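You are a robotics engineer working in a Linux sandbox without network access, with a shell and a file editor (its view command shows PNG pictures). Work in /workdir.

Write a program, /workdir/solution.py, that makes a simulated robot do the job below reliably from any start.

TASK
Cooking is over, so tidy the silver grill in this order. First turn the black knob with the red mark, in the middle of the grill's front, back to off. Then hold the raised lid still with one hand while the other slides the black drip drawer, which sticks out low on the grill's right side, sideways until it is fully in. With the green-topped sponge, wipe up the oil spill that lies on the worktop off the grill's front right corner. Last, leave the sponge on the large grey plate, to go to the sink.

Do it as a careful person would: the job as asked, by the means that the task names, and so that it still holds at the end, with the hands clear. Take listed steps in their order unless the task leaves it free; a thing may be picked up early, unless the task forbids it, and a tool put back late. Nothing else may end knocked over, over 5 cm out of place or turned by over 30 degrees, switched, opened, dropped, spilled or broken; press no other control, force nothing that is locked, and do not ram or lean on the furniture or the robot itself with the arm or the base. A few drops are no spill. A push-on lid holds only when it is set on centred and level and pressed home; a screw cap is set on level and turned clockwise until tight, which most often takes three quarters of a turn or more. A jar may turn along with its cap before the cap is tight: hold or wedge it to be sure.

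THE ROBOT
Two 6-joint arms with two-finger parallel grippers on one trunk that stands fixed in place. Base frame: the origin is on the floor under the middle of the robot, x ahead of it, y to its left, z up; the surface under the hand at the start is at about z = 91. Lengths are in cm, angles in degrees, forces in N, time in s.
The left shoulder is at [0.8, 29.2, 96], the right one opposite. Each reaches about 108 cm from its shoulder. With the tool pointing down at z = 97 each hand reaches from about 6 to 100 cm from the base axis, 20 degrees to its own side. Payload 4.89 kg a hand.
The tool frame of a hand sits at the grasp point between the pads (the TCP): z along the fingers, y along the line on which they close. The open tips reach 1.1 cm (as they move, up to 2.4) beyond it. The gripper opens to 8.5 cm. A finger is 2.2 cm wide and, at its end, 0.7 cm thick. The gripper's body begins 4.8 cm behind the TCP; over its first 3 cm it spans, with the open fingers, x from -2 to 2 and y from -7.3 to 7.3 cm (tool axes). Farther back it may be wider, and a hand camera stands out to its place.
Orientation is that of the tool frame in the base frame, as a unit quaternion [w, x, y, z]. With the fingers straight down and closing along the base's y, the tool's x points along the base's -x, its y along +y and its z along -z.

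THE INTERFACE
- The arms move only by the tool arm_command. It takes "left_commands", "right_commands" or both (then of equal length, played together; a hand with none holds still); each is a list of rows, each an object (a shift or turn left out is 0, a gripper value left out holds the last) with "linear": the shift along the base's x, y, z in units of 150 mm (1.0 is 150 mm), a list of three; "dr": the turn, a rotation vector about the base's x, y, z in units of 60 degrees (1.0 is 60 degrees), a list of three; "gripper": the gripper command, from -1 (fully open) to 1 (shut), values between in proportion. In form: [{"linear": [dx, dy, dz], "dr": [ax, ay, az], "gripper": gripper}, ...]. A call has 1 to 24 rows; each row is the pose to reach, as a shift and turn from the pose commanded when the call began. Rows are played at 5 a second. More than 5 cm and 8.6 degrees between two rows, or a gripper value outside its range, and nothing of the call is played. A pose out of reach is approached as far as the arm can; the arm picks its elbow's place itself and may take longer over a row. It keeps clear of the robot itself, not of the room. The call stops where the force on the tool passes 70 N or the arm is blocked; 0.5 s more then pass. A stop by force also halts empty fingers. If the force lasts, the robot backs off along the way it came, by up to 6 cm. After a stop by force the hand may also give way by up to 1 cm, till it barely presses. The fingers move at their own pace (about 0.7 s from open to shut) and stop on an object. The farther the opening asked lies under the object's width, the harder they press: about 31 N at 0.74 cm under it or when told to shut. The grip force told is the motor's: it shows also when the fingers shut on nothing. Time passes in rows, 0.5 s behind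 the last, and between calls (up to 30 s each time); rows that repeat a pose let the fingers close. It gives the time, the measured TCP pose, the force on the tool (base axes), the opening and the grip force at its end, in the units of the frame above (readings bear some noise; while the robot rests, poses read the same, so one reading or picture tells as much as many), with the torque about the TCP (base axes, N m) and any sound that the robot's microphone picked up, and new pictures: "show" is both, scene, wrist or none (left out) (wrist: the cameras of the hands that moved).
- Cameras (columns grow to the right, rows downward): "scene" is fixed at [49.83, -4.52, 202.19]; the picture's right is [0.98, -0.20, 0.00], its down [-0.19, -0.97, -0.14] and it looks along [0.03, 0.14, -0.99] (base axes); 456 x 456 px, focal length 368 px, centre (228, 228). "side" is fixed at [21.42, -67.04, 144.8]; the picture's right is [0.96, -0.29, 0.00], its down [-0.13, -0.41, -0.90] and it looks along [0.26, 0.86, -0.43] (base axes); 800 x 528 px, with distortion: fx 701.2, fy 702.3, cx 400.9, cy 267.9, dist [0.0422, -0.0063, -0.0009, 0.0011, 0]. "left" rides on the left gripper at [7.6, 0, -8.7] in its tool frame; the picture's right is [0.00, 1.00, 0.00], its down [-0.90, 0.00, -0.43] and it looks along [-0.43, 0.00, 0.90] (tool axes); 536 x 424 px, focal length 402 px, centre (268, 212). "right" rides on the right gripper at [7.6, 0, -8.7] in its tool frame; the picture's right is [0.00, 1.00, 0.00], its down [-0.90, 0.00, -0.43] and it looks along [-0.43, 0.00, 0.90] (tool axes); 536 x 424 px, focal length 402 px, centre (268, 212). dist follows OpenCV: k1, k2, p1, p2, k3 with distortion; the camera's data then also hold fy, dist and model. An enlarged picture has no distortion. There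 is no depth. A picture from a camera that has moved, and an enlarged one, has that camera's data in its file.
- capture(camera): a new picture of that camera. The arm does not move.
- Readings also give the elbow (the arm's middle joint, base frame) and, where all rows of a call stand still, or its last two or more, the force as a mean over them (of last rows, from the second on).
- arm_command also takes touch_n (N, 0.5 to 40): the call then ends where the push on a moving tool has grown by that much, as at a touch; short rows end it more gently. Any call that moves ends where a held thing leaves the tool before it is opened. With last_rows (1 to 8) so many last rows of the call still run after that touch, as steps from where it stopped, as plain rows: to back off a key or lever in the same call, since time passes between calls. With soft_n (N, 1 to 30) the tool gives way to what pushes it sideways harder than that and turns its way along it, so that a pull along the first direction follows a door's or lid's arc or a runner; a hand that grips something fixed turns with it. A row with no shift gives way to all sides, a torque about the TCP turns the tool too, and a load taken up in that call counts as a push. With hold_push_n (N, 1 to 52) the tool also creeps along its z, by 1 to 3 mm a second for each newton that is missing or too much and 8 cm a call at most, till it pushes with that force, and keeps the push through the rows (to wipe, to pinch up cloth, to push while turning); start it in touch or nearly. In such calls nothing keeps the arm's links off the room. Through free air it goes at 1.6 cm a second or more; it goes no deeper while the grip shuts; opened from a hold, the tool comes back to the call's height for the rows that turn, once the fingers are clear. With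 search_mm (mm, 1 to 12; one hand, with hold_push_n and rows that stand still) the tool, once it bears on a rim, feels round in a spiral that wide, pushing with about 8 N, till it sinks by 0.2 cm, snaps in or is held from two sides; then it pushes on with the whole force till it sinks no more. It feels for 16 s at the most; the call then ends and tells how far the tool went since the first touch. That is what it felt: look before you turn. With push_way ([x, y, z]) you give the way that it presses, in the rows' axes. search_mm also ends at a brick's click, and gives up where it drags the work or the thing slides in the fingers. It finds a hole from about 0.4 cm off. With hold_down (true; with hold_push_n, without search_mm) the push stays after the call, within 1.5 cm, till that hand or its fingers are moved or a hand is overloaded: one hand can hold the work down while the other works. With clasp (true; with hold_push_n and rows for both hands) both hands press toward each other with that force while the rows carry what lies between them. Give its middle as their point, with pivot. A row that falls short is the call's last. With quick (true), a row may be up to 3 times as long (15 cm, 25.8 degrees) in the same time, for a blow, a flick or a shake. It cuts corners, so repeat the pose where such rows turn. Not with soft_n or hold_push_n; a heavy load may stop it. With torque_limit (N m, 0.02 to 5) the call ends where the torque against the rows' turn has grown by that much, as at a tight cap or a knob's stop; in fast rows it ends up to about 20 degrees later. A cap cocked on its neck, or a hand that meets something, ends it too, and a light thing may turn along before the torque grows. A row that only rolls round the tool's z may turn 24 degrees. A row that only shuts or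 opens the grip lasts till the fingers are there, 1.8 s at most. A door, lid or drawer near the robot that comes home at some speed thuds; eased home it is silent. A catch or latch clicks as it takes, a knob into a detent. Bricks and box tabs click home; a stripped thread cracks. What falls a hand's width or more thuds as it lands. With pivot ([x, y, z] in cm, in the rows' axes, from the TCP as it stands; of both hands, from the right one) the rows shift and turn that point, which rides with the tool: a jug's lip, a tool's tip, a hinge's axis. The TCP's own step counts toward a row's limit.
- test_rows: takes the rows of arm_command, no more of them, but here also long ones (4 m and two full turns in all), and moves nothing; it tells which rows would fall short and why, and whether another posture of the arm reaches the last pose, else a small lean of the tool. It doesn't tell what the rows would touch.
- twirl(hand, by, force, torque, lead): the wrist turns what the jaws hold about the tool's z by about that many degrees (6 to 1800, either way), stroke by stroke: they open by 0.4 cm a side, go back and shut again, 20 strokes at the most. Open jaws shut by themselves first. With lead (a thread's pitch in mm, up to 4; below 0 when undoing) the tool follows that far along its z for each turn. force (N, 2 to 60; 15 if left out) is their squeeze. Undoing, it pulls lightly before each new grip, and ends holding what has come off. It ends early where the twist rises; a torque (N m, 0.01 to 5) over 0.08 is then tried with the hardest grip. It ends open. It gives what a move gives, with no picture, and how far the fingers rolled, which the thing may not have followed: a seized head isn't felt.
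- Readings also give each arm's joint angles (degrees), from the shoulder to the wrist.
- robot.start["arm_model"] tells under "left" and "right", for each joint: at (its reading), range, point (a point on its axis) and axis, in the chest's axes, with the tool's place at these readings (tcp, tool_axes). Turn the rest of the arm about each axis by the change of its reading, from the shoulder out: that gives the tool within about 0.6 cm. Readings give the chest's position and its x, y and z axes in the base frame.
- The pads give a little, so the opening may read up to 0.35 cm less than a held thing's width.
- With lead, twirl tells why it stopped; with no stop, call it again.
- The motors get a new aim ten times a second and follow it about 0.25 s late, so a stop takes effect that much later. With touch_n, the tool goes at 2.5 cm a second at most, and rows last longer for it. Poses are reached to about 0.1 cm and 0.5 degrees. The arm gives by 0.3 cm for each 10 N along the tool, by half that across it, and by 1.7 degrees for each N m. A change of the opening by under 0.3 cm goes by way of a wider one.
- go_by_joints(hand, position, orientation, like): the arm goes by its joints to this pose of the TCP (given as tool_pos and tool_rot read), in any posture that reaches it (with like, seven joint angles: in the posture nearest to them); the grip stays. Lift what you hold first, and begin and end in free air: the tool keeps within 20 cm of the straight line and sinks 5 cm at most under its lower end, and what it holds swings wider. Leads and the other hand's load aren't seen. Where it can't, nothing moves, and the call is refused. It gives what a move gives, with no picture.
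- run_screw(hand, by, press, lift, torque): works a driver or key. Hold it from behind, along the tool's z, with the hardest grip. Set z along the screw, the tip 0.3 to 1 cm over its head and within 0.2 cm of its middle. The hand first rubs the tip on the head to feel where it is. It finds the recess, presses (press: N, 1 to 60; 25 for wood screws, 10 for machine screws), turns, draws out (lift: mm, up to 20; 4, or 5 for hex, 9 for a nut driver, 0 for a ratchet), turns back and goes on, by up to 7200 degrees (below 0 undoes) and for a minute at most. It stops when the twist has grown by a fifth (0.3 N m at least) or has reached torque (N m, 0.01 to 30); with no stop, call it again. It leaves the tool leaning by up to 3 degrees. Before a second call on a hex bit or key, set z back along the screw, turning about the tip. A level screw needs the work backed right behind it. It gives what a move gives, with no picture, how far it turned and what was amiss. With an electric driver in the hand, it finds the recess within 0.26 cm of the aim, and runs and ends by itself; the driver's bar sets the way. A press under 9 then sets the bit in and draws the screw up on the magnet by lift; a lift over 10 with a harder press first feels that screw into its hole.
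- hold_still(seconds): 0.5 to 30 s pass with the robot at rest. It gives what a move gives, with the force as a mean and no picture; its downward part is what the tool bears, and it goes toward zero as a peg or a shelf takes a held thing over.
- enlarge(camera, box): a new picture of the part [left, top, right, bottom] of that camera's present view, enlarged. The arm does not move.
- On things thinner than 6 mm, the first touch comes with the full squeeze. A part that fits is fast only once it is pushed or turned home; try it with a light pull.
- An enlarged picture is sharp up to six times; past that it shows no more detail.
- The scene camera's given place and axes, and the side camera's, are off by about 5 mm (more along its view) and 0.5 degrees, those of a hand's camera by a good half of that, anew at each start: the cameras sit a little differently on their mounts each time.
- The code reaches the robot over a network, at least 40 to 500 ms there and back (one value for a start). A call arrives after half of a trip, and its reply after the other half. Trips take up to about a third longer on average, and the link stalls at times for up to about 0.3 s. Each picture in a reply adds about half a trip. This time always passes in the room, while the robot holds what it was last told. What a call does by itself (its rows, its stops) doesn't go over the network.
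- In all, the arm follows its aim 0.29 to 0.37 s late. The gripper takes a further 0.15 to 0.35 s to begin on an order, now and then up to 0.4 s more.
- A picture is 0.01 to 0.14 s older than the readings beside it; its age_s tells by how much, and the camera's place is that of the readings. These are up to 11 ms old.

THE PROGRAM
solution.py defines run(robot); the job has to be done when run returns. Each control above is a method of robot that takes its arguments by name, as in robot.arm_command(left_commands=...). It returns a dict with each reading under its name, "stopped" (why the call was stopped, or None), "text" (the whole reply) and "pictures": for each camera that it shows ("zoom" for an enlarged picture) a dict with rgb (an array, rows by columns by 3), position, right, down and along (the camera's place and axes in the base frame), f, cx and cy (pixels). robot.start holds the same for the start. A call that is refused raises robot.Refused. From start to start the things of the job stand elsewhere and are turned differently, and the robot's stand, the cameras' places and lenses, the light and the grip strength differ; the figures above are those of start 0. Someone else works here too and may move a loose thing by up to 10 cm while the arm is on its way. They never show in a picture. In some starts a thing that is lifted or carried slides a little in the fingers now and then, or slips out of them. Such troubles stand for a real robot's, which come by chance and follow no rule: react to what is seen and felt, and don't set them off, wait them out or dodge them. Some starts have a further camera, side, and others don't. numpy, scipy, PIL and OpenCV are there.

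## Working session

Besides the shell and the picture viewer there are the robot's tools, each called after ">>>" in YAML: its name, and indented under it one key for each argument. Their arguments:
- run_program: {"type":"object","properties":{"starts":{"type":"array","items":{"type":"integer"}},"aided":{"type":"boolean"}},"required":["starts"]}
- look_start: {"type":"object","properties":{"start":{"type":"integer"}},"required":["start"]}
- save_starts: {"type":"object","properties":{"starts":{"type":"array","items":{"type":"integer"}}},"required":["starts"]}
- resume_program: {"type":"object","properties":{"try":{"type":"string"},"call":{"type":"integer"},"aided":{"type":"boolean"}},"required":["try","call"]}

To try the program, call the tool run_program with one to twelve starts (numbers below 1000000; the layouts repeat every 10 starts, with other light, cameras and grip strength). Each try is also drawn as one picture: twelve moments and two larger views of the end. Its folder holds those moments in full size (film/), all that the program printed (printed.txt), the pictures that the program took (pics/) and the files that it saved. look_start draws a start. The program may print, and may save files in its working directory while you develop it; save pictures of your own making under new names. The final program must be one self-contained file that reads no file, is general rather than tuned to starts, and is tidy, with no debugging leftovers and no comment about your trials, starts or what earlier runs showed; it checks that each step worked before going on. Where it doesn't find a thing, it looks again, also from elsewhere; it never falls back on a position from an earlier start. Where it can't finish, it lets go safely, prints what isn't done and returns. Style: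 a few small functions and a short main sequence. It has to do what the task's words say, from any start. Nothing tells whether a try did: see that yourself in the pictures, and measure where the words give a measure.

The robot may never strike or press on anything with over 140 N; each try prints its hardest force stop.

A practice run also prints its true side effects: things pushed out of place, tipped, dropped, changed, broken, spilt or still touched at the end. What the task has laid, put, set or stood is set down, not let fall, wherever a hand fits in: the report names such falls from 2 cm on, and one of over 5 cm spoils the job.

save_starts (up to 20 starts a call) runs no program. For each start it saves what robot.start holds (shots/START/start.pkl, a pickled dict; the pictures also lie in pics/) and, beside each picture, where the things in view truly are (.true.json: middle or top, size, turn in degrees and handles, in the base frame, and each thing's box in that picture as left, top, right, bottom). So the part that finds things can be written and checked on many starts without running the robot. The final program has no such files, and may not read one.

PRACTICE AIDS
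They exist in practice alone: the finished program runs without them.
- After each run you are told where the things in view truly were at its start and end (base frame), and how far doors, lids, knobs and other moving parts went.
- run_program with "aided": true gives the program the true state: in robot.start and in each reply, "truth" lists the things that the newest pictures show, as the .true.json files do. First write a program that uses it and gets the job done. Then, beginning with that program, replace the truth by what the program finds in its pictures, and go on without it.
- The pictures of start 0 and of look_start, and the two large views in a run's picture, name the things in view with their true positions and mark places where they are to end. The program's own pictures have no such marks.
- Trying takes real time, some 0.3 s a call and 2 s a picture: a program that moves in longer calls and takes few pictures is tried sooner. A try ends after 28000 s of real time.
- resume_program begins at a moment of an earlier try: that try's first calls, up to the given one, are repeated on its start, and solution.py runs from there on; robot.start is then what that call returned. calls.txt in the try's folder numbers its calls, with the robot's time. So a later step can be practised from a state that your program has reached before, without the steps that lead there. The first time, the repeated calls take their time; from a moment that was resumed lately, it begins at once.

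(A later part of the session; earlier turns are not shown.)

```bash
cd /workdir; for d in $(ls -d runs/* | tail -4); do echo == $d; grep -v -E '^grip (left|right) (8.5|2.2|5.0)|^turned|^grip right' $d/dbg.txt; done
```

```text
== runs/012_start3
grill 0.73 [ 76.    19.5  100.75] 0
grill 0.54 [ 75.9   19.2  100.75] 0.0
sponge 56.62 [44.86  5.02] [9.12 6.29] 29.74
knob 1.55 148 [61.73 20.46 95.22] 74.87
lamp 0 1.0
   t 35.1 left [59.93 20.09 96.88] [-0.7 -0.3  0.3] ['touch']
knob depth 0.18 [-0.7 -0.3  0.3]
grip left 0 1.0 32.2 [-4.7 -1.7  0.4] [59.78 19.99 96.77]
eased [-3.2 -1.5  0.5] [59.78 19.99 96.76]
eased [-3.2 -0.4 -7.5] [59.77 20.36 96.79]
eased [-1.5  0.5 -3.8] [59.76 20.36 96.75]
   t 47.6 left [59.69 20.63 96.51] [ 0.6 -4.6 -0.3] ['heard: click']
knob 0.88 119 [61.74 20.48 95.3 ] 0.83
lamp 0 113.46
grill 0.72 [ 76.    19.5  100.75] 0
grill 0.57 [ 75.9   19.2  100.75] 0.0
handle 0.49 18.5 [ 98.6  19.2 131.5]
grip left 0 2.16 31.7 [-6.9  0.8 -2.7] [ 97.53  19.19 131.6 ]
eased [ 0.  -2.5 -1.1] [ 97.49  19.19 131.61]
   t 107.3 right [76.24 -0.12 93.98] [-0.3 -1.8 -1.6] ['heard: thud', 'touch']
drawer True 0.76 [-0.3 -1.8 -1.6] [76.24 -0.12 93.98]
oil [(35.8, [62.6, -14.4])]
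plate 0.8 [38.9 49.  93.4]
sponge 56.44 [44.84  4.97] [9.1  6.27] 30.07
sponge 58.14 [45.29  5.49] [9.31 6.31] 29.98
sponge 58.55 [45.23  5.44] [9.36 6.33] 29.9
grip left 4.2 4.97 6.6 [-0.7 -0.7  4.5] [45.24  5.21 94.29]
   t 160.5 left [ 54.91 -11.7   94.86] [-0.4  0.6  2. ] ['touch']
wiped [ 55.17 -11.77  94.06] [ 3.9 -0.3  6.7] 7.6 [ 0.01 -0.   -1.  ]
oil []
plate 0.76 [38.9 49.  93.4]
   t 222.0 left [38.81 49.12 95.43] [-0.5  0.   0.9] ['touch']
sponge 58.69 [38.65 49.33] [9.75 6.  ] 90.0
plate 0.81 [38.9 49.  93.4]
== runs/012_start5
grill 0.67 [ 86.    30.5  100.75] 0
grill 0.55 [ 85.6   29.7  100.75] -0.25
sponge 53.81 [53.44 19.09] [6.08 9.  ] 42.88
knob 1.85 121 [71.52 30.17 95.74] 74.59
lamp 139 265.0
   t 39.7 left [69.94 29.79 96.89] [-0.6  0.8  0.4] ['touch']
knob depth 0.45 [-0.6  0.8  0.4]
grip left 0 0.96 41.1 [-1.7 -1.2  0.4] [69.82 29.71 96.79]
eased [-2.9 -1.5  0.7] [69.83 29.96 96.88]
   t 50.9 left [69.8  30.66 96.77] [-0.5  3.2  0.1] ['heard: click']
knob 0.79 91 [71.53 30.22 95.8 ] 3.03
lamp 0 89.04
grill 0.68 [ 85.5   30.5  100.75] 0
grill 0.54 [ 85.6   29.7  100.75] 0.0
handle 0.42 19.4 [108.76  29.7  131.35]
grip left 0 2.17 40.4 [-2.6  0.5 -0.5] [107.56  33.62 131.51]
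   t 113.2 right [85.83  9.83 94.06] [-0.2 -2.1  0.2] ['touch']
drawer True 0.21 [-0.2 -2.1  0.2] [85.83  9.83 94.06]
oil [(33.6, [72.7, -3.4])]
plate 0.79 [47.4 48.7 93.4]
sponge 54.62 [53.4  19.14] [6.22 9.04] 43.36
sponge 58.25 [53.42 19.02] [6.31 9.37] 41.19
sponge 59.48 [53.35 19.03] [6.35 9.48] 41.82
grip left 4.2 4.45 8.3 [0.8 0.  5.5] [53.55 18.97 94.22]
   t 168.4 left [64.73 -0.79 94.54] [ 0.4 -0.4  1.2] ['touch']
wiped [65.17 -0.96 93.8 ] [3.8 1.3 7.9] 8.3 [ 0.01 -0.   -1.  ]
oil []
plate 0.76 [47.4 48.7 93.4]
   t 232.2 left [47.61 48.69 95.13] [ 0.8 -0.8  1.6] ['touch']
sponge 54.75 [47.35 50.08] [9.25 6.  ] 90.0
plate 0.79 [47.4 48.7 93.4]
== runs/012_start6
grill 0.73 [ 70.5   15.   100.75] 0
grill 0.51 [ 70.4   14.7  100.75] 0.25
sponge 58.62 [36.42  1.84] [6.5 9. ] 90.0
knob 1.75 128 [56.33 15.07 95.77] 73.74
lamp 98 265.0
   t 35.6 left [54.84 14.87 96.59] [-1.5  0.8 -0.1] ['touch']
knob depth 0.7 [-1.5  0.8 -0.1]
grip left 0 0.98 26.9 [0.6 3.1 3. ] [54.83 14.95 96.72]
eased [0.5 0.1 0.1] [54.83 15.32 96.72]
   t 46.4 left [54.78 15.64 96.54] [-2.4 -1.   0.6] ['heard: click']
knob 0.88 98 [56.34 15.11 95.84] 0.88
lamp 0 99.25
grill 0.73 [ 70.5   15.   100.75] 0
grill 0.52 [ 70.5   14.7  100.75] -0.25
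handle 0.44 20.1 [ 94.02  14.6  131.22]
grip left 0 2.16 26.9 [-6.   0.9 -0.5] [ 93.12  14.6  131.4 ]
eased [ 2.6 -0.5 -0.2] [ 93.03  14.6  131.44]
   t 107.0 right [70.69 -5.04 93.88] [ 0.2 -0.9 -3.2] ['touch']
drawer True 0.35 [ 0.2 -0.9 -3.2] [70.69 -5.04 93.88]
oil [(35.7, [57.5, -18.8])]
plate 0.71 [31.57 34.24 93.4 ]
sponge 58.94 [36.48  1.81] [6.5 9. ] 90.0
sponge 58.63 [36.55  1.86] [9.33 6.35] 1.76
sponge 59.43 [36.54  1.88] [9.41 6.38] 1.61
grip left 4.2 4.31 8.3 [-0.3 -0.4  6.3] [36.34  2.03 94.35]
   t 161.9 left [ 49.62 -16.23  94.78] [-0.9 -0.9  2.4] ['touch']
wiped [ 49.99 -16.25  93.98] [ 3.5 -0.3  6.4] 8.1 [ 0.01 -0.01 -1.  ]
oil []
plate 0.68 [31.57 34.24 93.4 ]
   t 224.4 left [31.8  34.23 95.33] [-0.5 -0.5  0.9] ['touch']
sponge 61.25 [31.1  35.68] [9.75 6.25] 90.0
plate 0.71 [31.57 34.24 93.4 ]
== runs/012_start8
grill 0.68 [ 75.    24.5  100.75] 0
grill 0.4 [ 74.6   23.9  100.75] -0.5
sponge 54.69 [51.46 17.18] [9.24 6.03] 49.9
oil [(35.0, [62.8, -9.3])]
plate 0.8 [36.93 52.79 93.4 ]
sponge 57.98 [51.67 17.49] [9.28 6.32] 49.4
sponge 58.6 [51.68 17.59] [9.36 6.36] 49.4
grip left 4.2 4.33 7.0 [-0.5  0.1  4.1] [51.67 17.38 94.41]
   t 41.2 left [46.64  9.17 94.79] [-0.7 -0.1  1.5] ['touch']
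knob 1.81 107 [60.68 25.51 96.54] 74.4
lamp 96 265.0
   t 74.7 left [59.83 25.35 96.39] [-0.9 -0.5  0.6] ['touch']
knob depth 1.48 [-0.9 -0.5  0.6]
grip left 0 1.0 23.9 [2.1 3.2 4.7] [59.89 25.4  96.55]
eased [1.7 1.1 1.4] [59.89 25.4  96.56]
eased [-0.8 -1.9 -3.3] [59.84 25.62 96.38]
eased [-1.1 -4.9  0.6] [59.81 25.7  96.25]
eased [-1.2 -1.2 -2.5] [59.81 25.69 96.26]
   t 90.8 left [59.75 25.65 96.07] [-3.  -3.8 -1.1] ['heard: click']
knob 0.86 86 [60.68 25.49 96.56] 3.3
lamp 0 108.43
grill 0.69 [ 75.    24.5  100.75] 0
grill 0.41 [ 74.6   23.9  100.75] -0.5
handle 0.5 21.5 [ 98.82  23.69 130.95]
grip left 0 2.14 24.1 [4.  0.2 2.8] [ 97.82  23.71 131.48]
   t 157.5 right [74.74  4.95 93.94] [ 0.3 -2.3 -1.3] ['heard: thud', 'touch']
drawer True 1.14 [ 0.3 -2.3 -1.3] [74.74  4.95 93.94]
TROUBLE the drawer did not go fully in
grill 0.79 [ 75.    24.   100.75] 0
grill 0.46 [ 75.2   24.4  100.75] 0.25
handle 0.49 21.0 [ 99.17  24.5  131.05]
grip left 0 2.19 23.3 [-0.9 -0.1  0.1] [ 97.95  24.32 131.43]
   t 226.5 right [75.53  4.87 93.99] [ 0.7 -1.3 -1.4] ['touch']
drawer True 0.55 [ 0.7 -1.3 -1.4] [75.53  4.87 93.99]
oil [(35.4, [62.8, -9.3])]
plate 0.81 [36.93 52.46 93.4 ]
sponge 55.0 [46.87  8.77] [9.19 6.08] 50.19
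sponge 57.84 [47.03  9.03] [9.31 6.3 ] 49.57
sponge 58.34 [47.02  9.11] [9.35 6.33] 49.57
grip left 4.2 3.6 9.8 [-0.1  0.6  6.4] [46.88  9.03 94.39]
   t 286.1 left [54.92 -7.05 94.73] [-0.1  0.2  0.8] ['touch']
wiped [55.19 -6.91 93.94] [3.9 0.2 6.7] 7.6 [ 0.  0. -1.]
oil []
plate 0.78 [36.93 52.46 93.4 ]
   t 355.2 left [36.83 52.39 95.33] [ 0.  -0.5  2.1] ['touch']
sponge 56.5 [36.72 52.54] [9.5 6. ] 90.0
plate 0.81 [36.93 52.46 93.4 ]
```

```bash
cd /workdir && cat dev/main.py && cat dev/dbg.py && cat dev/build.sh
```

```text
"""Tidy the grill: knob off, drip drawer in while the lid is held, oil wiped up, sponge on the plate."""
from contextlib import contextmanager, suppress

import cv2
import numpy as np
from scipy.spatial.transform import Rotation

X, Y, Z = np.eye(3)
WORKTOP = 91.0

# The grill, measured from the worktop under its cooking plate's middle: x to its back, y to its left.
COOKING_PLATE = (11.7, 15.55, 2.5)      # half depth, half width, corner radius
COOKING_HEIGHT, COOKING_RIM = 9.75, 1.6
KNOB = np.array([-14.05, 0.1, 4.9])     # middle of the front edge of the knob's fin
KNOB_SLANT, MARK_RADIUS = 10.0, 1.05
PILOT_LAMP = np.array([-12.55, 3.6, 2.25])
LID_HINGE, LID_RADIUS = np.array([12.9, 0.0, 11.2]), 30.9
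DRAWER_HOME, DRAWER_TRAVEL = np.array([1.7, -19.25, 1.4]), 9.5      # home: fingertips on the shut drawer
CLEAR_LANE = -25.0                      # a hand passes the grill's front freely at this x

SPONGE_SIZE, SPONGE_TOP, SPONGE_SQUEEZE = (9.5, 6.4), WORKTOP + 3.2, 4.2
CARRY_HEIGHT = SPONGE_TOP + 4.6
PLATE_RIM, PLATE_RADIUS = WORKTOP + 2.4, 13.35

OPEN, FINGERTIP = 8.5, 2.35
CAMERA_PLACE, CAMERA_TILT = np.array([7.6, 0.0, -8.7]), 25.5
GIVE = 0.02                             # cm that the arm gives for each newton
REST = {"left": np.array([36.0, 20.0, 134.0]), "right": np.array([40.0, -34.0, 138.0])}


class Trouble(Exception):
    """Something was not found or did not work."""


def require(condition, trouble):
    if not condition:
        raise Trouble(trouble)


# ---------------------------------------------------------------- geometry

def turn(order, *degrees):
    """Rotation matrix of turns about a frame's own axes."""
    return Rotation.from_euler(order, np.squeeze(degrees), degrees=True).as_matrix()


def pointing(along, closing):
    """Tool axes with the fingers along one way, closing as nearly as possible along another."""
    z = np.divide(along, np.linalg.norm(along))
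    x = np.cross(closing, z)
    x /= np.linalg.norm(x)
    return np.column_stack([x, np.cross(z, x), z])


def downward(closing_yaw=90.0):
    return pointing(-Z, turn("Z", closing_yaw) @ X)


class Grill:
    """Where the grill stands; turns its own coordinates into the robot's and back."""

    def __init__(self, middle, yaw):
        self.origin, self.yaw, self.axes = np.array([*middle[:2], WORKTOP]), yaw, turn("Z", yaw)

    def at(self, local):
        return self.origin + np.asarray(local) @ self.axes.T

    def local(self, points):
        return (points - self.origin) @ self.axes


# ---------------------------------------------------------------- moving

class Arm:
    """One arm, moved by absolute poses of its TCP."""

    def __init__(self, robot, hand):
        self.robot, self.hand = robot, hand
        self.note(robot.start)

    def note(self, reply):
        self.position = np.array(reply[f"{self.hand}_tool_pos"])
        self.axes = Rotation.from_quat(np.roll(reply[f"{self.hand}_tool_rot"], -1)).as_matrix()
        self.force = np.array(reply[f"{self.hand}_ft_force"])
        self.width, self.squeeze = reply[f"{self.hand}_grip_width"], reply[f"{self.hand}_finger_force"]

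    def commands(self, poses, **more):
        rows = [{"linear": ((position - self.position) / 15).tolist(),
                 "dr": (Rotation.from_matrix(axes @ self.axes.T).as_rotvec(degrees=True) / 60).tolist(), **more}
                for position, axes in poses]
        return {f"{self.hand}_commands": rows}

    def follow(self, poses, **options):
        """Go through the poses; True if a touch that was asked for ended the move."""
        for first in range(0, len(poses), 24):
            reply = self.robot.arm_command(**self.commands(poses[first:first + 24]), **options)
            self.note(reply)
            dbg_reply(self, reply)  #DBG
            if reply["stopped"]:
                require("touch_n" in options and "as was asked" in reply["stopped"], reply["stopped"])
                return True
        return False

    def move(self, position, axes=None, step=4.0, **options):
        """Go straight to a pose, in rows no longer than step."""
        shift = position - self.position
        swing = Rotation.from_matrix((self.axes if axes is None else axes) @ self.axes.T).as_rotvec()
        count = int(max(np.linalg.norm(shift) / step, np.degrees(np.linalg.norm(swing)) / 7)) + 1
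        parts = [*np.linspace(0, 1, count + 1)[1:], 1]
        return self.follow([(self.position + part * shift, Rotation.from_rotvec(part * swing).as_matrix() @ self.axes)
                            for part in parts], **options)

    def move_to_height(self, height, **options):
        return self.move(np.array([*self.position[:2], height]), **options)

    def move_by_joints(self, position, axes, posture):
        orientation = np.roll(Rotation.from_matrix(axes).as_quat(), 1).tolist()
        self.note(self.robot.go_by_joints(hand=self.hand, position=list(position), orientation=orientation,
                                          like=posture))

    def reaches(self, position, axes):
        return "every row is in reach" in self.robot.test_rows(**self.commands([(position, axes)]))["text"]

    def grip(self, width):
        still = [(self.position, self.axes)] * 3
        self.note(self.robot.arm_command(**self.commands(still, gripper=1 - 2 * width / OPEN)))
        dbg('grip', self.hand, width, self.width, self.squeeze, self.force, self.position)  #DBG

    def ease(self):
        """Give way to what is gripped until it no longer pushes on the hand."""
        for _ in range(3):
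            if np.linalg.norm(self.force) > 5:
                self.move(self.position + GIVE * self.force)
                dbg('eased', self.force, self.position)  #DBG

    def rest(self):
        self.move(REST[self.hand], downward())

    def picture(self):
        return self.robot.capture(camera=self.hand)["pictures"][self.hand]

    def look(self, eye, target, across=Y):
        """A picture of the target, taken with the hand's camera at eye."""
        axes = pointing(target - eye, across) @ turn("Y", CAMERA_TILT)
        self.move(eye - axes @ CAMERA_PLACE, axes)
        return self.picture()


@contextmanager
def wrist_raised(arm):
    """Flip the left wrist over, so that the hand can lie low and level with the wrist clear of the worktop."""
    upright = (REST["left"], downward(), [15, -14, 0, 75, 60, 90, 15])
    halfway = ([38.0, -3.0, 130.0], pointing([0.1, -1, 0], -X), [14, -7, 0, 95, -3, -19, 0])
    flipped = ([44.0, 15.0, 122.0], pointing([1, 0, -0.4], -Y), [30, -10, 0, 98, -25, -120, 12])
    arm.rest()
    arm.move_by_joints(*halfway)
    arm.move_by_joints(*flipped)
    try:
        yield
    finally:
        arm.move(*flipped[:2])
        arm.move_by_joints(*halfway)
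        arm.move_by_joints(*upright)


# ---------------------------------------------------------------- seeing

def grid(middle, half, step, ways=(X, Y)):
    """A square of points on a plane."""
    ticks = np.arange(-round(half / step), round(half / step) + 1) * step
    return middle + np.dstack(np.meshgrid(ticks, ticks)) @ np.array(ways)


def colours(picture, points):
    """Logarithms of red, green and blue at a grid of points; what is out of view is black."""
    rays = points - picture["position"]
    scale = picture["f"] / np.maximum(rays @ picture["along"], 1e-3)
    columns = picture["cx"] - 0.5 + scale * (rays @ picture["right"])
    rows = picture["cy"] - 0.5 + scale * (rays @ picture["down"])
    rgb = cv2.remap(np.float32(picture["rgb"]), np.float32(columns), np.float32(rows), cv2.INTER_LINEAR)
    return np.moveaxis(np.log(rgb + 10), -1, 0)


def patches(mask, points):
    """The points of each connected patch of the mask, without specks, the largest first."""
    count, labels = cv2.connectedComponents(cv2.morphologyEx(np.uint8(mask), cv2.MORPH_OPEN, np.ones((3, 3))))
    return sorted((points[labels == label] for label in range(1, count)), key=len, reverse=True)


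def rounded_box(half_x, half_y, radius):
    """Points round a rounded rectangle, and their outward normals."""
    corners = np.array([[1, 1], [-1, 1], [-1, -1], [1, -1], [1, 1]]) * [half_x - radius, half_y - radius]
    centres, angles = [], []
    for quarter, (corner, next_corner) in enumerate(zip(corners, corners[1:])):
        bend = np.linspace(quarter, quarter + 1, int(8 * radius)) * np.pi / 2
        side = np.linspace(corner, next_corner, int(5 * np.linalg.norm(next_corner - corner)))
        centres += [corner] * len(bend) + list(side)
        angles += list(bend) + [bend[-1]] * len(side)
    normals = np.column_stack([np.cos(angles), np.sin(angles)])
    return np.array(centres) + radius * normals, normals


def match_outline(shade, contrast, points, outline, normals):
    """How well (up to 1) and where the outline best fits a rise of the shade from inside to outside."""
    slope = np.dstack(np.gradient(cv2.GaussianBlur(shade, (0, 0), 1.2))[::-1])
    slope /= np.hypot(np.linalg.norm(slope, axis=2, keepdims=True), contrast / 4)
    cells = np.round(outline / (points[0, 1, 0] - points[0, 0, 0])).astype(int)
    half = np.abs(cells).max()
    template = np.zeros((2 * half + 1, 2 * half + 1, 2), np.float32)
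    np.add.at(template, (cells[:, 1] + half, cells[:, 0] + half), normals / len(cells))
    _, fit, _, (column, row) = cv2.minMaxLoc(cv2.matchTemplate(slope, template, cv2.TM_CCORR))
    return fit, points[row + half, column + half]


def see_grill(picture, near, half, step, yaws):
    """The grill, by the outline of its dark cooking plate."""
    points = grid([*near[:2], WORKTOP + COOKING_HEIGHT], half, step)
    brightness = colours(picture, points).max(axis=0)
    to_camera = picture["position"] - points.mean(axis=(0, 1))
    rim_shift = to_camera[:2] * COOKING_RIM / (to_camera[2] + COOKING_RIM)
    matches = []
    for yaw in yaws:
        outline, normals = (part @ turn("Z", yaw)[:2, :2].T for part in rounded_box(*COOKING_PLATE))
        outline[normals @ to_camera[:2] > np.sum(normals * outline, axis=1)] += rim_shift
        matches.append((*match_outline(brightness, 0.6, points, outline, normals), yaw))
    fit, middle, yaw = max(matches, key=lambda match: match[0])
    dbg('grill', fit, middle, yaw)  #DBG
    return Grill(middle, yaw) if fit > 0.35 else None


def knob_axes(grill):
    """Axes of the knob when off: x up along its fin, y to the right, z into the grill."""
    return grill.axes @ turn("Y", KNOB_SLANT) @ pointing(X, -Y)


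def see_knob(picture, grill):
    """The middle of the knob's fin, and how far clockwise from straight up its red mark points."""
    up, right, _ = knob_axes(grill).T
    points = grid(grill.at(KNOB), 3.0, 0.03, (right, up))
    red, green, blue = colours(picture, points)
    redness = red - np.maximum(green, blue)
    marks = patches(redness > max(0.4, 0.6 * redness.max()), points)
    require(marks and 60 < len(marks[0]) < 800, "the knob's red mark was not found")
    mark = marks[0].mean(axis=0)
    way = np.linalg.eigh(np.cov(marks[0].T))[1][:, -1]
    way *= np.sign(way @ (up + right))
    dbg('knob', redness.max(), len(marks[0]), mark - MARK_RADIUS * way, np.degrees(np.arctan2(way @ right, way @ up)))  #DBG
    return mark - MARK_RADIUS * way, np.degrees(np.arctan2(way @ right, way @ up))


def lamp_is_lit(picture, grill):
    red, green, _ = colours(picture, grid(grill.at(PILOT_LAMP), 1.5, 0.05, knob_axes(grill).T[:2]))
    dbg('lamp', np.sum((green - red > 0.3) & (green > np.log(160))), np.exp(green[green - red > 0.3].max(initial=0)))  #DBG
    return np.sum((green - red > 0.3) & (green > np.log(160))) > 20


def see_lid_handle(picture, grill):
    """The middle of the lid's dark handle bar, sought along its arc round the hinge."""
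    leans = np.radians(np.arange(-5, 40, 0.1))
    arc = LID_HINGE + LID_RADIUS * (np.outer(np.sin(leans), X) + np.outer(np.cos(leans), Z))
    bars = grill.at(arc[:, None] + np.outer(np.linspace(-10, 10, 41), Y))
    aside = np.cross(bars - picture["position"], grill.axes @ Y)
    aside /= np.linalg.norm(aside, axis=2, keepdims=True)

    def brightness(offsets):
        return np.mean([colours(picture, bars + offset * aside).mean(axis=(0, 2)) for offset in offsets], axis=0)

    flank = np.linspace(1.1, 1.7, 4)
    contrast = np.minimum(brightness(flank), brightness(-flank)) - brightness(np.linspace(-1, 1, 11))
    dbg('handle', contrast.max(), np.degrees(leans[contrast.argmax()]), grill.at(arc[contrast.argmax()]))  #DBG
    require(contrast.max() > 0.25, "the lid's handle was not found")
    return grill.at(arc[contrast.argmax()])


def see_sponge(picture, near, half=45.0, step=0.25):
    """The middle of the sponge's green top, the yaw of its short side, and how much it seems enlarged."""
    points = grid([*near[:2], SPONGE_TOP], half, step)
    red, green, blue = colours(picture, points)
    for patch in patches((green - red > 0.2) & (green - blue > 0.12), points):
        middle, size, yaw = cv2.minAreaRect(np.float32(patch[:, :2]))
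        dbg('sponge', len(patch) * step ** 2, np.array(middle), np.array(size), yaw)  #DBG
        if len(patch) * step ** 2 > 0.6 * np.prod(SPONGE_SIZE) and max(size) < 1.3 * max(SPONGE_SIZE):
            return np.array([*middle, SPONGE_TOP]), (yaw + 90 * (size[0] > size[1])) % 180, sum(size) / sum(SPONGE_SIZE)
    return None


def see_plate(picture, near, half=60.0):
    """The middle of the large plate, whose grey is bluer than the worktop."""
    points = grid([*near[:2], PLATE_RIM], half, 0.4)
    red, _, blue = colours(picture, points)
    fit, middle = match_outline(red - blue, 0.1, points, *rounded_box(*[PLATE_RADIUS] * 3))
    dbg('plate', fit, middle)  #DBG
    return middle if fit > 0.45 else None


def see_oil(picture, near, half, tint):
    """Patches of the worktop that are more olive than the rest by the given tint, the largest first."""
    points = grid([*near[:2], WORKTOP], half, 0.2)
    red, green, blue = (cv2.GaussianBlur(part, (0, 0), 1) for part in colours(picture, points))
    lit = green > np.percentile(green, 80) - 1.0
    olive, orange = (shade - np.median(shade[lit]) for shade in (green - blue, red - green))
    by_sponge = cv2.dilate(np.uint8(orange < -0.3), np.ones((15, 15))) > 0
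    found = patches(lit & (olive > tint) & (orange < 0.01) & ~by_sponge, points)
    dbg('oil', [(round(len(p) * 0.04, 1), p.mean(axis=0)[:2].round(1).tolist()) for p in found[:4]])  #DBG
    return found


def first_seen(name, sightings):
    """The first sighting that found something; the later looks are then never taken."""
    for seen in sightings:
        if seen is not None:
            return seen
    raise Trouble(f"the {name} was not found")


def find_grill(arm):
    """Look along the worktop for the grill, then measure it from squarely in front."""
    views = ((np.array([32.0, eye_y, 148.0]), np.array([75.0, y, 100.0])) for eye_y, y in ((20, 20), (0, -5), (30, 45)))
    rough = first_seen("grill", (see_grill(arm.look(eye, target), target, 50, 0.5, np.arange(-40, 41, 2))
                                 for eye, target in views))
    pictures = (arm.look(rough.at([x, 0, 50]), rough.at([2, 0, COOKING_HEIGHT]), rough.axes @ Y) for x in (-28, -36))
    return first_seen("grill", (see_grill(picture, rough.origin, 24, 0.1, rough.yaw + np.arange(-3, 3.1, 0.25))
                                for picture in pictures))


def views_of(arm, target):
    """Pictures of a place on the worktop: from the right hand at several spots, and from the scene camera."""
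    for forward, y, height in ((-8, -32, 140), (6, -28, 146), (-16, -34, 150)):
        yield arm.look(np.array([np.clip(target[0] + forward, 38, 55), y, height]), target)
        yield arm.robot.capture(camera="scene")["pictures"]["scene"]


def find_sponge(arm, grill):
    near = grill.at([CLEAR_LANE, -5, 0])
    return first_seen("sponge", (see_sponge(view, near) for view in views_of(arm, near)))


def find_plate(arm, grill):
    near = grill.at([CLEAR_LANE - 8, 15, 0])
    return first_seen("plate", (see_plate(view, near) for view in views_of(arm, near)))


def find_spill(arm, grill):
    near = grill.at([-COOKING_PLATE[0] - 2, -COOKING_PLATE[1] - 15, 0])
    return first_seen("oil spill", (patch for view in views_of(arm, near)
                                    for patch in see_oil(view, near, 22, 0.2) if len(patch) > 150))


# ---------------------------------------------------------------- the job

class Job:
    """The left hand turns the knob, holds the lid and wipes; the right one pushes the drawer and watches."""

    def __init__(self, robot):
        self.left, self.right = Arm(robot, "left"), Arm(robot, "right")
        self.grill = self.spill = self.plate = None

    def measure_grill(self):
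        put_down(self.left)
        self.right.rest()
        self.grill = find_grill(self.left)

    def clear_way_to_knob(self):
        """Move the sponge aside if it lies where the hand has to work."""
        sponge = find_sponge(self.right, self.grill)
        x, y, _ = self.grill.local(sponge[0])
        if x > KNOB[0] - 18 and abs(y - KNOB[1]) < 10:
            oil, plate = find_spill(self.right, self.grill), find_plate(self.right, self.grill)
            spots = self.grill.at([[CLEAR_LANE - back, -aside, 0] for aside in (15, 22, 30) for back in (3, 10)])
            spot = first_seen("free spot for the sponge", (
                spot for spot in spots
                if np.linalg.norm(oil - spot, axis=1).min() > 10 and np.linalg.norm(plate - spot) > PLATE_RADIUS + 8))
            grasp_sponge(self.left, *sponge[:2])
            carry_sponge(self.left, self.grill, spot)
            put_down(self.left)

    def turn_knob_off(self):
        self.measure_grill()
        self.clear_way_to_knob()
        self.right.rest()
        with wrist_raised(self.left):
            set_knob_upright(self.left, self.grill)

    def close_drawer(self):
        self.measure_grill()
        with lid_held(self.left, self.grill):
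            push_drawer(self.right, self.grill)

    def pick_sponge(self):
        """Have the sponge in the left hand; find where it has to go while that hand is out of the way."""
        if not holds_sponge(self.left):
            put_down(self.left)
            self.left.rest()
            if self.spill is None:
                self.spill = find_spill(self.right, self.grill)
            self.plate = find_plate(self.right, self.grill)
            sponge = find_sponge(self.right, self.grill)
            self.right.rest()
            grasp_sponge(self.left, *sponge[:2])

    def wipe_spill(self):
        self.pick_sponge()
        middle, oil = self.spill.mean(axis=0), self.spill
        for _ in range(4):
            self.right.rest()
            wipe(self.left, self.grill, oil)
            carry_sponge(self.left, self.grill, self.grill.at([CLEAR_LANE, self.grill.local(middle)[1] + 20, 0]))
            left_over = see_oil(next(views_of(self.right, middle)), middle, 12, 0.1)
            if not left_over:
                return
            oil = np.vstack(left_over)
        raise Trouble("some oil is left")

    def put_sponge_on_plate(self):
        self.pick_sponge()
        for _ in range(4):
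            carry_sponge(self.left, self.grill, self.plate)
            self.plate = find_plate(self.right, self.grill)
            if np.linalg.norm((self.plate - self.left.position)[:2]) < 1.5:
                break
        put_down(self.left)
        self.left.rest()
        sponge, plate = find_sponge(self.right, self.grill)[0], find_plate(self.right, self.grill)
        require(np.linalg.norm((sponge - plate)[:2]) < 4, "the sponge does not lie in the plate")


def set_knob_upright(arm, grill):
    """Turn the knob until its red mark is seen to point up and the pilot lamp is out."""
    arm.grip(2.2)
    for tries_left in (2, 1, 0):
        picture = arm.look(grill.at(KNOB + [-14, 0, 13]), grill.at(KNOB), grill.axes @ -Y)
        seen, angle = see_knob(picture, grill)
        if not lamp_is_lit(picture, grill) and abs(angle) < 8:
            return
        require(tries_left, "the knob did not go to off")
        twist_fin(arm, grill.at([KNOB[0], grill.local(seen)[1], KNOB[2]]), knob_axes(grill), angle)


def twist_fin(arm, fin, knob, angle):
    """Grip the knob's fin, which stands at the given angle, and turn it upright."""
    def pose(roll, depth):
        axes = knob @ turn("ZYX", roll, -12, -14)       # leaning, to keep the knuckles off the worktop
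        return fin + 0.4 * knob[:, 2] + (depth - 0.4 - FINGERTIP) * axes[:, 2], axes

    before, axes = pose(angle, -1.5)
    arm.move(before + 6 * Z - 2 * knob[:, 2], axes)
    try:
        require(not arm.move(before, axes, step=0.5, touch_n=5), "something is in the way to the knob")
        require(arm.move(*pose(angle, 2.0), step=0.2, touch_n=4), "the knob was not felt")
        dbg('knob depth', (arm.position - pose(angle, 0)[0]) @ axes[:, 2], arm.force)  #DBG
        arm.move(arm.position - 0.1 * axes[:, 2])
        arm.grip(0)
        require(0.4 < arm.width < 1.5, "the knob's fin is not between the fingers")
        for stage in np.array_split(np.full(20, -angle / 20), 4):
            arm.ease()
            pivot = arm.position + (FINGERTIP - 0.4) * arm.axes[:, 2]
            turns = [knob @ turn("Z", roll) @ knob.T for roll in np.cumsum(stage)]
            arm.follow([(pivot + by @ (arm.position - pivot), by @ arm.axes) for by in turns])
            dbg('turned', arm.force, arm.width)  #DBG
    finally:
        arm.grip(2.2)
        arm.move(arm.position - 2.5 * arm.axes[:, 2], step=1)
        arm.move(arm.position + 6 * Z - 2 * knob[:, 2])


@contextmanager
def lid_held(arm, grill):
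    """Hold the lid by its handle bar, as near to its middle as the arm reaches."""
    handle = see_lid_handle(arm.look(grill.at([-20, 0, 30]), grill.at([22, 0, 38]), grill.axes @ Y), grill)
    grips = [(handle + grill.axes @ Y * aside, grill.axes @ turn("Y", dip) @ pointing(X, Z))
             for aside, dip in ((0, 16), (4, 14), (8, 12), (11, 10))]
    bar, axes = first_seen("way to the lid's handle", (grip for grip in grips
                                                       if arm.reaches(grip[0] - 0.7 * grip[1][:, 2], grip[1])))
    arm.grip(5.0)
    arm.move(bar - 22 * axes[:, 2], axes)
    try:
        arm.move(bar - 9 * axes[:, 2], axes, step=2.5)
        require(not arm.move(bar - 1.1 * axes[:, 2], axes, step=0.5, touch_n=5), "the hand met the lid too soon")
        arm.grip(0)
        require(1.6 < arm.width < 2.8, "the lid's handle is not between the fingers")
        arm.ease()
        yield
    finally:
        arm.grip(5.0)
        arm.move(bar - 25 * axes[:, 2], axes, step=2.5)
        arm.rest()


def push_drawer(arm, grill):
    """Push the drawer's handle with the shut fingertips until the drawer is felt to be home."""
    axes = grill.axes @ pointing([0.6, 0.35, -0.7], [-0.7, 0, -0.6])
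    inward = grill.axes @ Y
    home = grill.at(DRAWER_HOME) - FINGERTIP * axes[:, 2]
    outside = home - (DRAWER_TRAVEL + 2.5) * inward
    arm.grip(0)
    arm.move(outside + 15 * Z, axes)
    try:
        arm.move(outside + 5 * Z, axes)
        require(not arm.move(outside, axes, step=0.5, touch_n=5), "something lies beside the drawer")
        stopped = (arm.move(home - 1.5 * inward, axes, step=0.5, touch_n=15)
                   or arm.move(home + 1.8 * inward, axes, step=0.15, touch_n=10))
        dbg('drawer', stopped, (arm.position - home) @ inward, arm.force, arm.position)  #DBG
        require(stopped and abs((arm.position - home) @ inward) < 0.9, "the drawer did not go fully in")
    finally:
        arm.move(arm.position - 3 * inward, step=1)
        arm.move(outside + 15 * Z, axes)
        arm.rest()
        arm.grip(OPEN)


def holds_sponge(arm):
    return abs(arm.width - SPONGE_SQUEEZE) < 1 and arm.squeeze > 2


def grasp_sponge(arm, middle, yaw):
    """Come down over the sponge, following it if it has moved, and squeeze it gently across its width."""
    height = 20
    for _ in range(8):
        arm.move(middle + height * Z, downward(yaw))
        picture = arm.picture()
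        seen = see_sponge(picture, middle, 20, 0.1)
        require(seen or height < 20, "the sponge is no longer where it was seen")
        if seen:
            top = picture["position"] + (seen[0] - picture["position"]) / max(1, seen[2] - 0.02)
            steady = np.linalg.norm(top - middle) < 1
            middle, yaw = top, yaw + (seen[1] - yaw + 90) % 180 - 90
            if steady and height < 20:
                break
        height = 8 if seen else 20
    require(not arm.move(middle, downward(yaw), step=0.5, touch_n=5), "a finger met something over the sponge")
    arm.grip(SPONGE_SQUEEZE)
    require(holds_sponge(arm), "the sponge is not between the fingers")


def carry_sponge(arm, grill, target, axes=None):
    """Carry the sponge low over the worktop, passing in front of the grill."""
    ends = grill.local(np.array([arm.position, target]))
    ends[:, 0] = np.minimum(ends[:, 0], CLEAR_LANE)
    for place, turned in zip([arm.position, *grill.at(ends), target], (None, None, axes, axes)):
        arm.move(np.array([*place[:2], CARRY_HEIGHT]), turned, step=2.5)
        require(holds_sponge(arm), "the sponge slipped out of the fingers")


def wiping_path(grill, oil):
    """Overlapping strokes to and fro along the grill's side, which run well past the oil at both ends."""
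    (near, right, _), (far, left, _) = grill.local(oil).min(axis=0), grill.local(oil).max(axis=0)
    inset = min(1.5, (left - right) / 2)
    lanes = np.linspace(left - inset, right + inset, int((left - right) / 3) + 1)
    return grill.at([[x, y, 0] for y in [*lanes, *lanes[::-1]] for x in (near - 5, far + 5, near - 5)])


def wipe(arm, grill, oil):
    """Bring the sponge down beside the oil and rub it over the oil, broadside on, with a steady push."""
    path = wiping_path(grill, oil)
    carry_sponge(arm, grill, path[0], downward(grill.yaw + 180 * (arm.axes[0, 1] < 0)))
    require(arm.move_to_height(SPONGE_TOP - 1, step=0.3, touch_n=3), "the worktop was not felt")
    for place in path[1:]:
        arm.move(np.array([*place[:2], arm.position[2]]), step=1.6, hold_push_n=7)
        require(holds_sponge(arm), "the sponge slipped out of the fingers")
    dbg('wiped', arm.position, arm.force, arm.squeeze, arm.axes[:, 2])  #DBG


def put_down(arm):
    """Lower the sponge, if it is held, until it rests; then open the hand and lift it clear."""
    if holds_sponge(arm):
        arm.move_to_height(SPONGE_TOP, step=0.3, touch_n=3)
    arm.grip(OPEN)
    arm.move_to_height(max(arm.position[2], WORKTOP + 18), step=2)


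def attempt(robot, step, tries=5):
    """Carry out a step, starting it anew after trouble; the last trouble if it never worked."""
    for _ in range(tries):
        try:
            return step()
        except (Trouble, robot.Refused) as error:
            trouble = str(error)
            print(f"Trouble: {trouble}")
            dbg('TROUBLE', trouble)  #DBG
    return trouble


def run(robot):
    job = Job(robot)
    steps = [("turn the knob off", job.turn_knob_off),
             ("slide the drawer in while holding the lid", job.close_drawer),
             ("wipe up the oil", job.wipe_spill),
             ("leave the sponge on the plate", job.put_sponge_on_plate)]
    for index, (_, step) in enumerate(steps):
        if attempt(robot, step):
            with suppress(Trouble, robot.Refused):
                if holds_sponge(job.left):
                    job.left.move_to_height(SPONGE_TOP, step=0.3, touch_n=3)
                let_go(job.left)
            print("Not done: " + "; ".join(name for name, _ in steps[index:]))
            return
    print("The grill is tidy.")


_seen = {}


def dbg(*a):
    with open('dbg.txt', 'a') as f:
        print(*[np.round(x, 2) if isinstance(x, (float, np.floating, np.ndarray)) else x for x in a], file=f)


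def dbg_reply(arm, reply):
    more = [l[:90] for l in reply['text'].split('\n') if not l.startswith(('left', 'right', 'chest', 'time'))]
    more = ['touch' if 'changed by as much' in l else l for l in more]
    if more: dbg('   t', reply['time_s'], arm.hand, arm.position, arm.force, more)
    with open('trace.txt', 'a') as f:
        print(reply['time_s'], arm.hand, arm.position, arm.force, arm.width, arm.squeeze, reply[arm.hand + '_joint angles'],
              [(t['name'][:6], t['centre'], t.get('top_z')) for t in reply.get('truth') or [] if t['name'] in ('sponge', 'dinner plate')], file=f)
cd /workdir
if [ "$1" = final ]; then grep -v '#DBG' dev/main.py > solution.py; else cat dev/main.py dev/dbg.py > solution.py; fi
python3 -c "import ast;ast.parse(open('/workdir/solution.py').read())"
```

```bash
cd /workdir && ls runs && ls dev && cat dev/data.py dev/cam.py dev/mont.py
```

```text
002_start1
003_start0
004_start0
005_start0
006_start0
007_start0
008_start0
011_start9
012_start3
012_start5
012_start6
012_start8
base.py
build.sh
cam.py
data.py
dbg.py
kin.py
main.py
mont.py
see.py
import pickle,json,glob,numpy as np
np.set_printoptions(precision=2,suppress=True,linewidth=200)
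def start(s):
    d=pickle.load(open(f'/workdir/shots/{s}/start.pkl','rb')); T={}
    for f in glob.glob(f'/workdir/shots/{s%10}/pics/*.true.json')+glob.glob(f'/workdir/shots/{s}/pics/*.true.json'):
        for t in json.load(open(f))['things']: T[t['name']]=t
    off=np.array(T['grill lid']['pivot'])-[83.2,15,102.2]
    return d,T,off
import json,numpy as np,cv2
np.set_printoptions(precision=2,suppress=True,linewidth=200)
def load(p):
    p=p.replace('.png','')
    c={k:(np.array(v) if isinstance(v,list) else v) for k,v in json.load(open(p+'.json')).items()}
    c['rgb']=cv2.imread(p+'.png')[:,:,::-1].copy(); return c
def ray(c,u,v):
    d=c['along']+c['right']*(u-c['cx'])/c['f']+c['down']*(v-c['cy'])/c['f']; return d/np.linalg.norm(d)
def tri(*obs):
    A=np.zeros((3,3));b=np.zeros(3)
    for c,u,v in obs:
        d=ray(c,u,v);P=np.eye(3)-np.outer(d,d);A+=P;b+=P@c['position']
    return np.linalg.solve(A,b)
def onplane(c,u,v,ax,val):
    d=ray(c,u,v); return c['position']+d*(val-c['position'][ax])/d[ax]
def proj(c,P):
    d=np.asarray(P,float)-c['position']; z=d@c['along']
    return np.stack([c['cx']+c['f']*(d@c['right'])/z,c['cy']+c['f']*(d@c['down'])/z],-1)
def rect(c,z,x0,x1,y0,y1,s=10):
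    X,Y=np.meshgrid(np.arange(x1,x0,-1/s),np.arange(y1,y0,-1/s),indexing='ij')
    uv=proj(c,np.stack([X,Y,np.full_like(X,z)],-1)).astype(np.float32)-0.5
    return cv2.remap(c['rgb'],uv[...,0],uv[...,1],cv2.INTER_LINEAR)
import sys,cv2,numpy as np
# usage: mont.py out cols height files...
out,cols,H=sys.argv[1],int(sys.argv[2]),int(sys.argv[3])
ims=[]
for f in sys.argv[4:]:
    im=cv2.imread(f); im=cv2.resize(im,(int(im.shape[1]*H/im.shape[0]),H),interpolation=cv2.INTER_AREA)
    cv2.putText(im,'/'.join(f.split('/')[-3::2])[:-4],(3,14),0,0.45,(0,255,255),1); ims.append(im)
W=max(i.shape[1] for i in ims)
ims=[np.pad(i,((0,0),(0,W-i.shape[1]),(0,0))) for i in ims]
while len(ims)%cols: ims.append(np.zeros_like(ims[0]))
cv2.imwrite(out,np.vstack([np.hstack(ims[i:i+cols]) for i in range(0,len(ims),cols)]))
```

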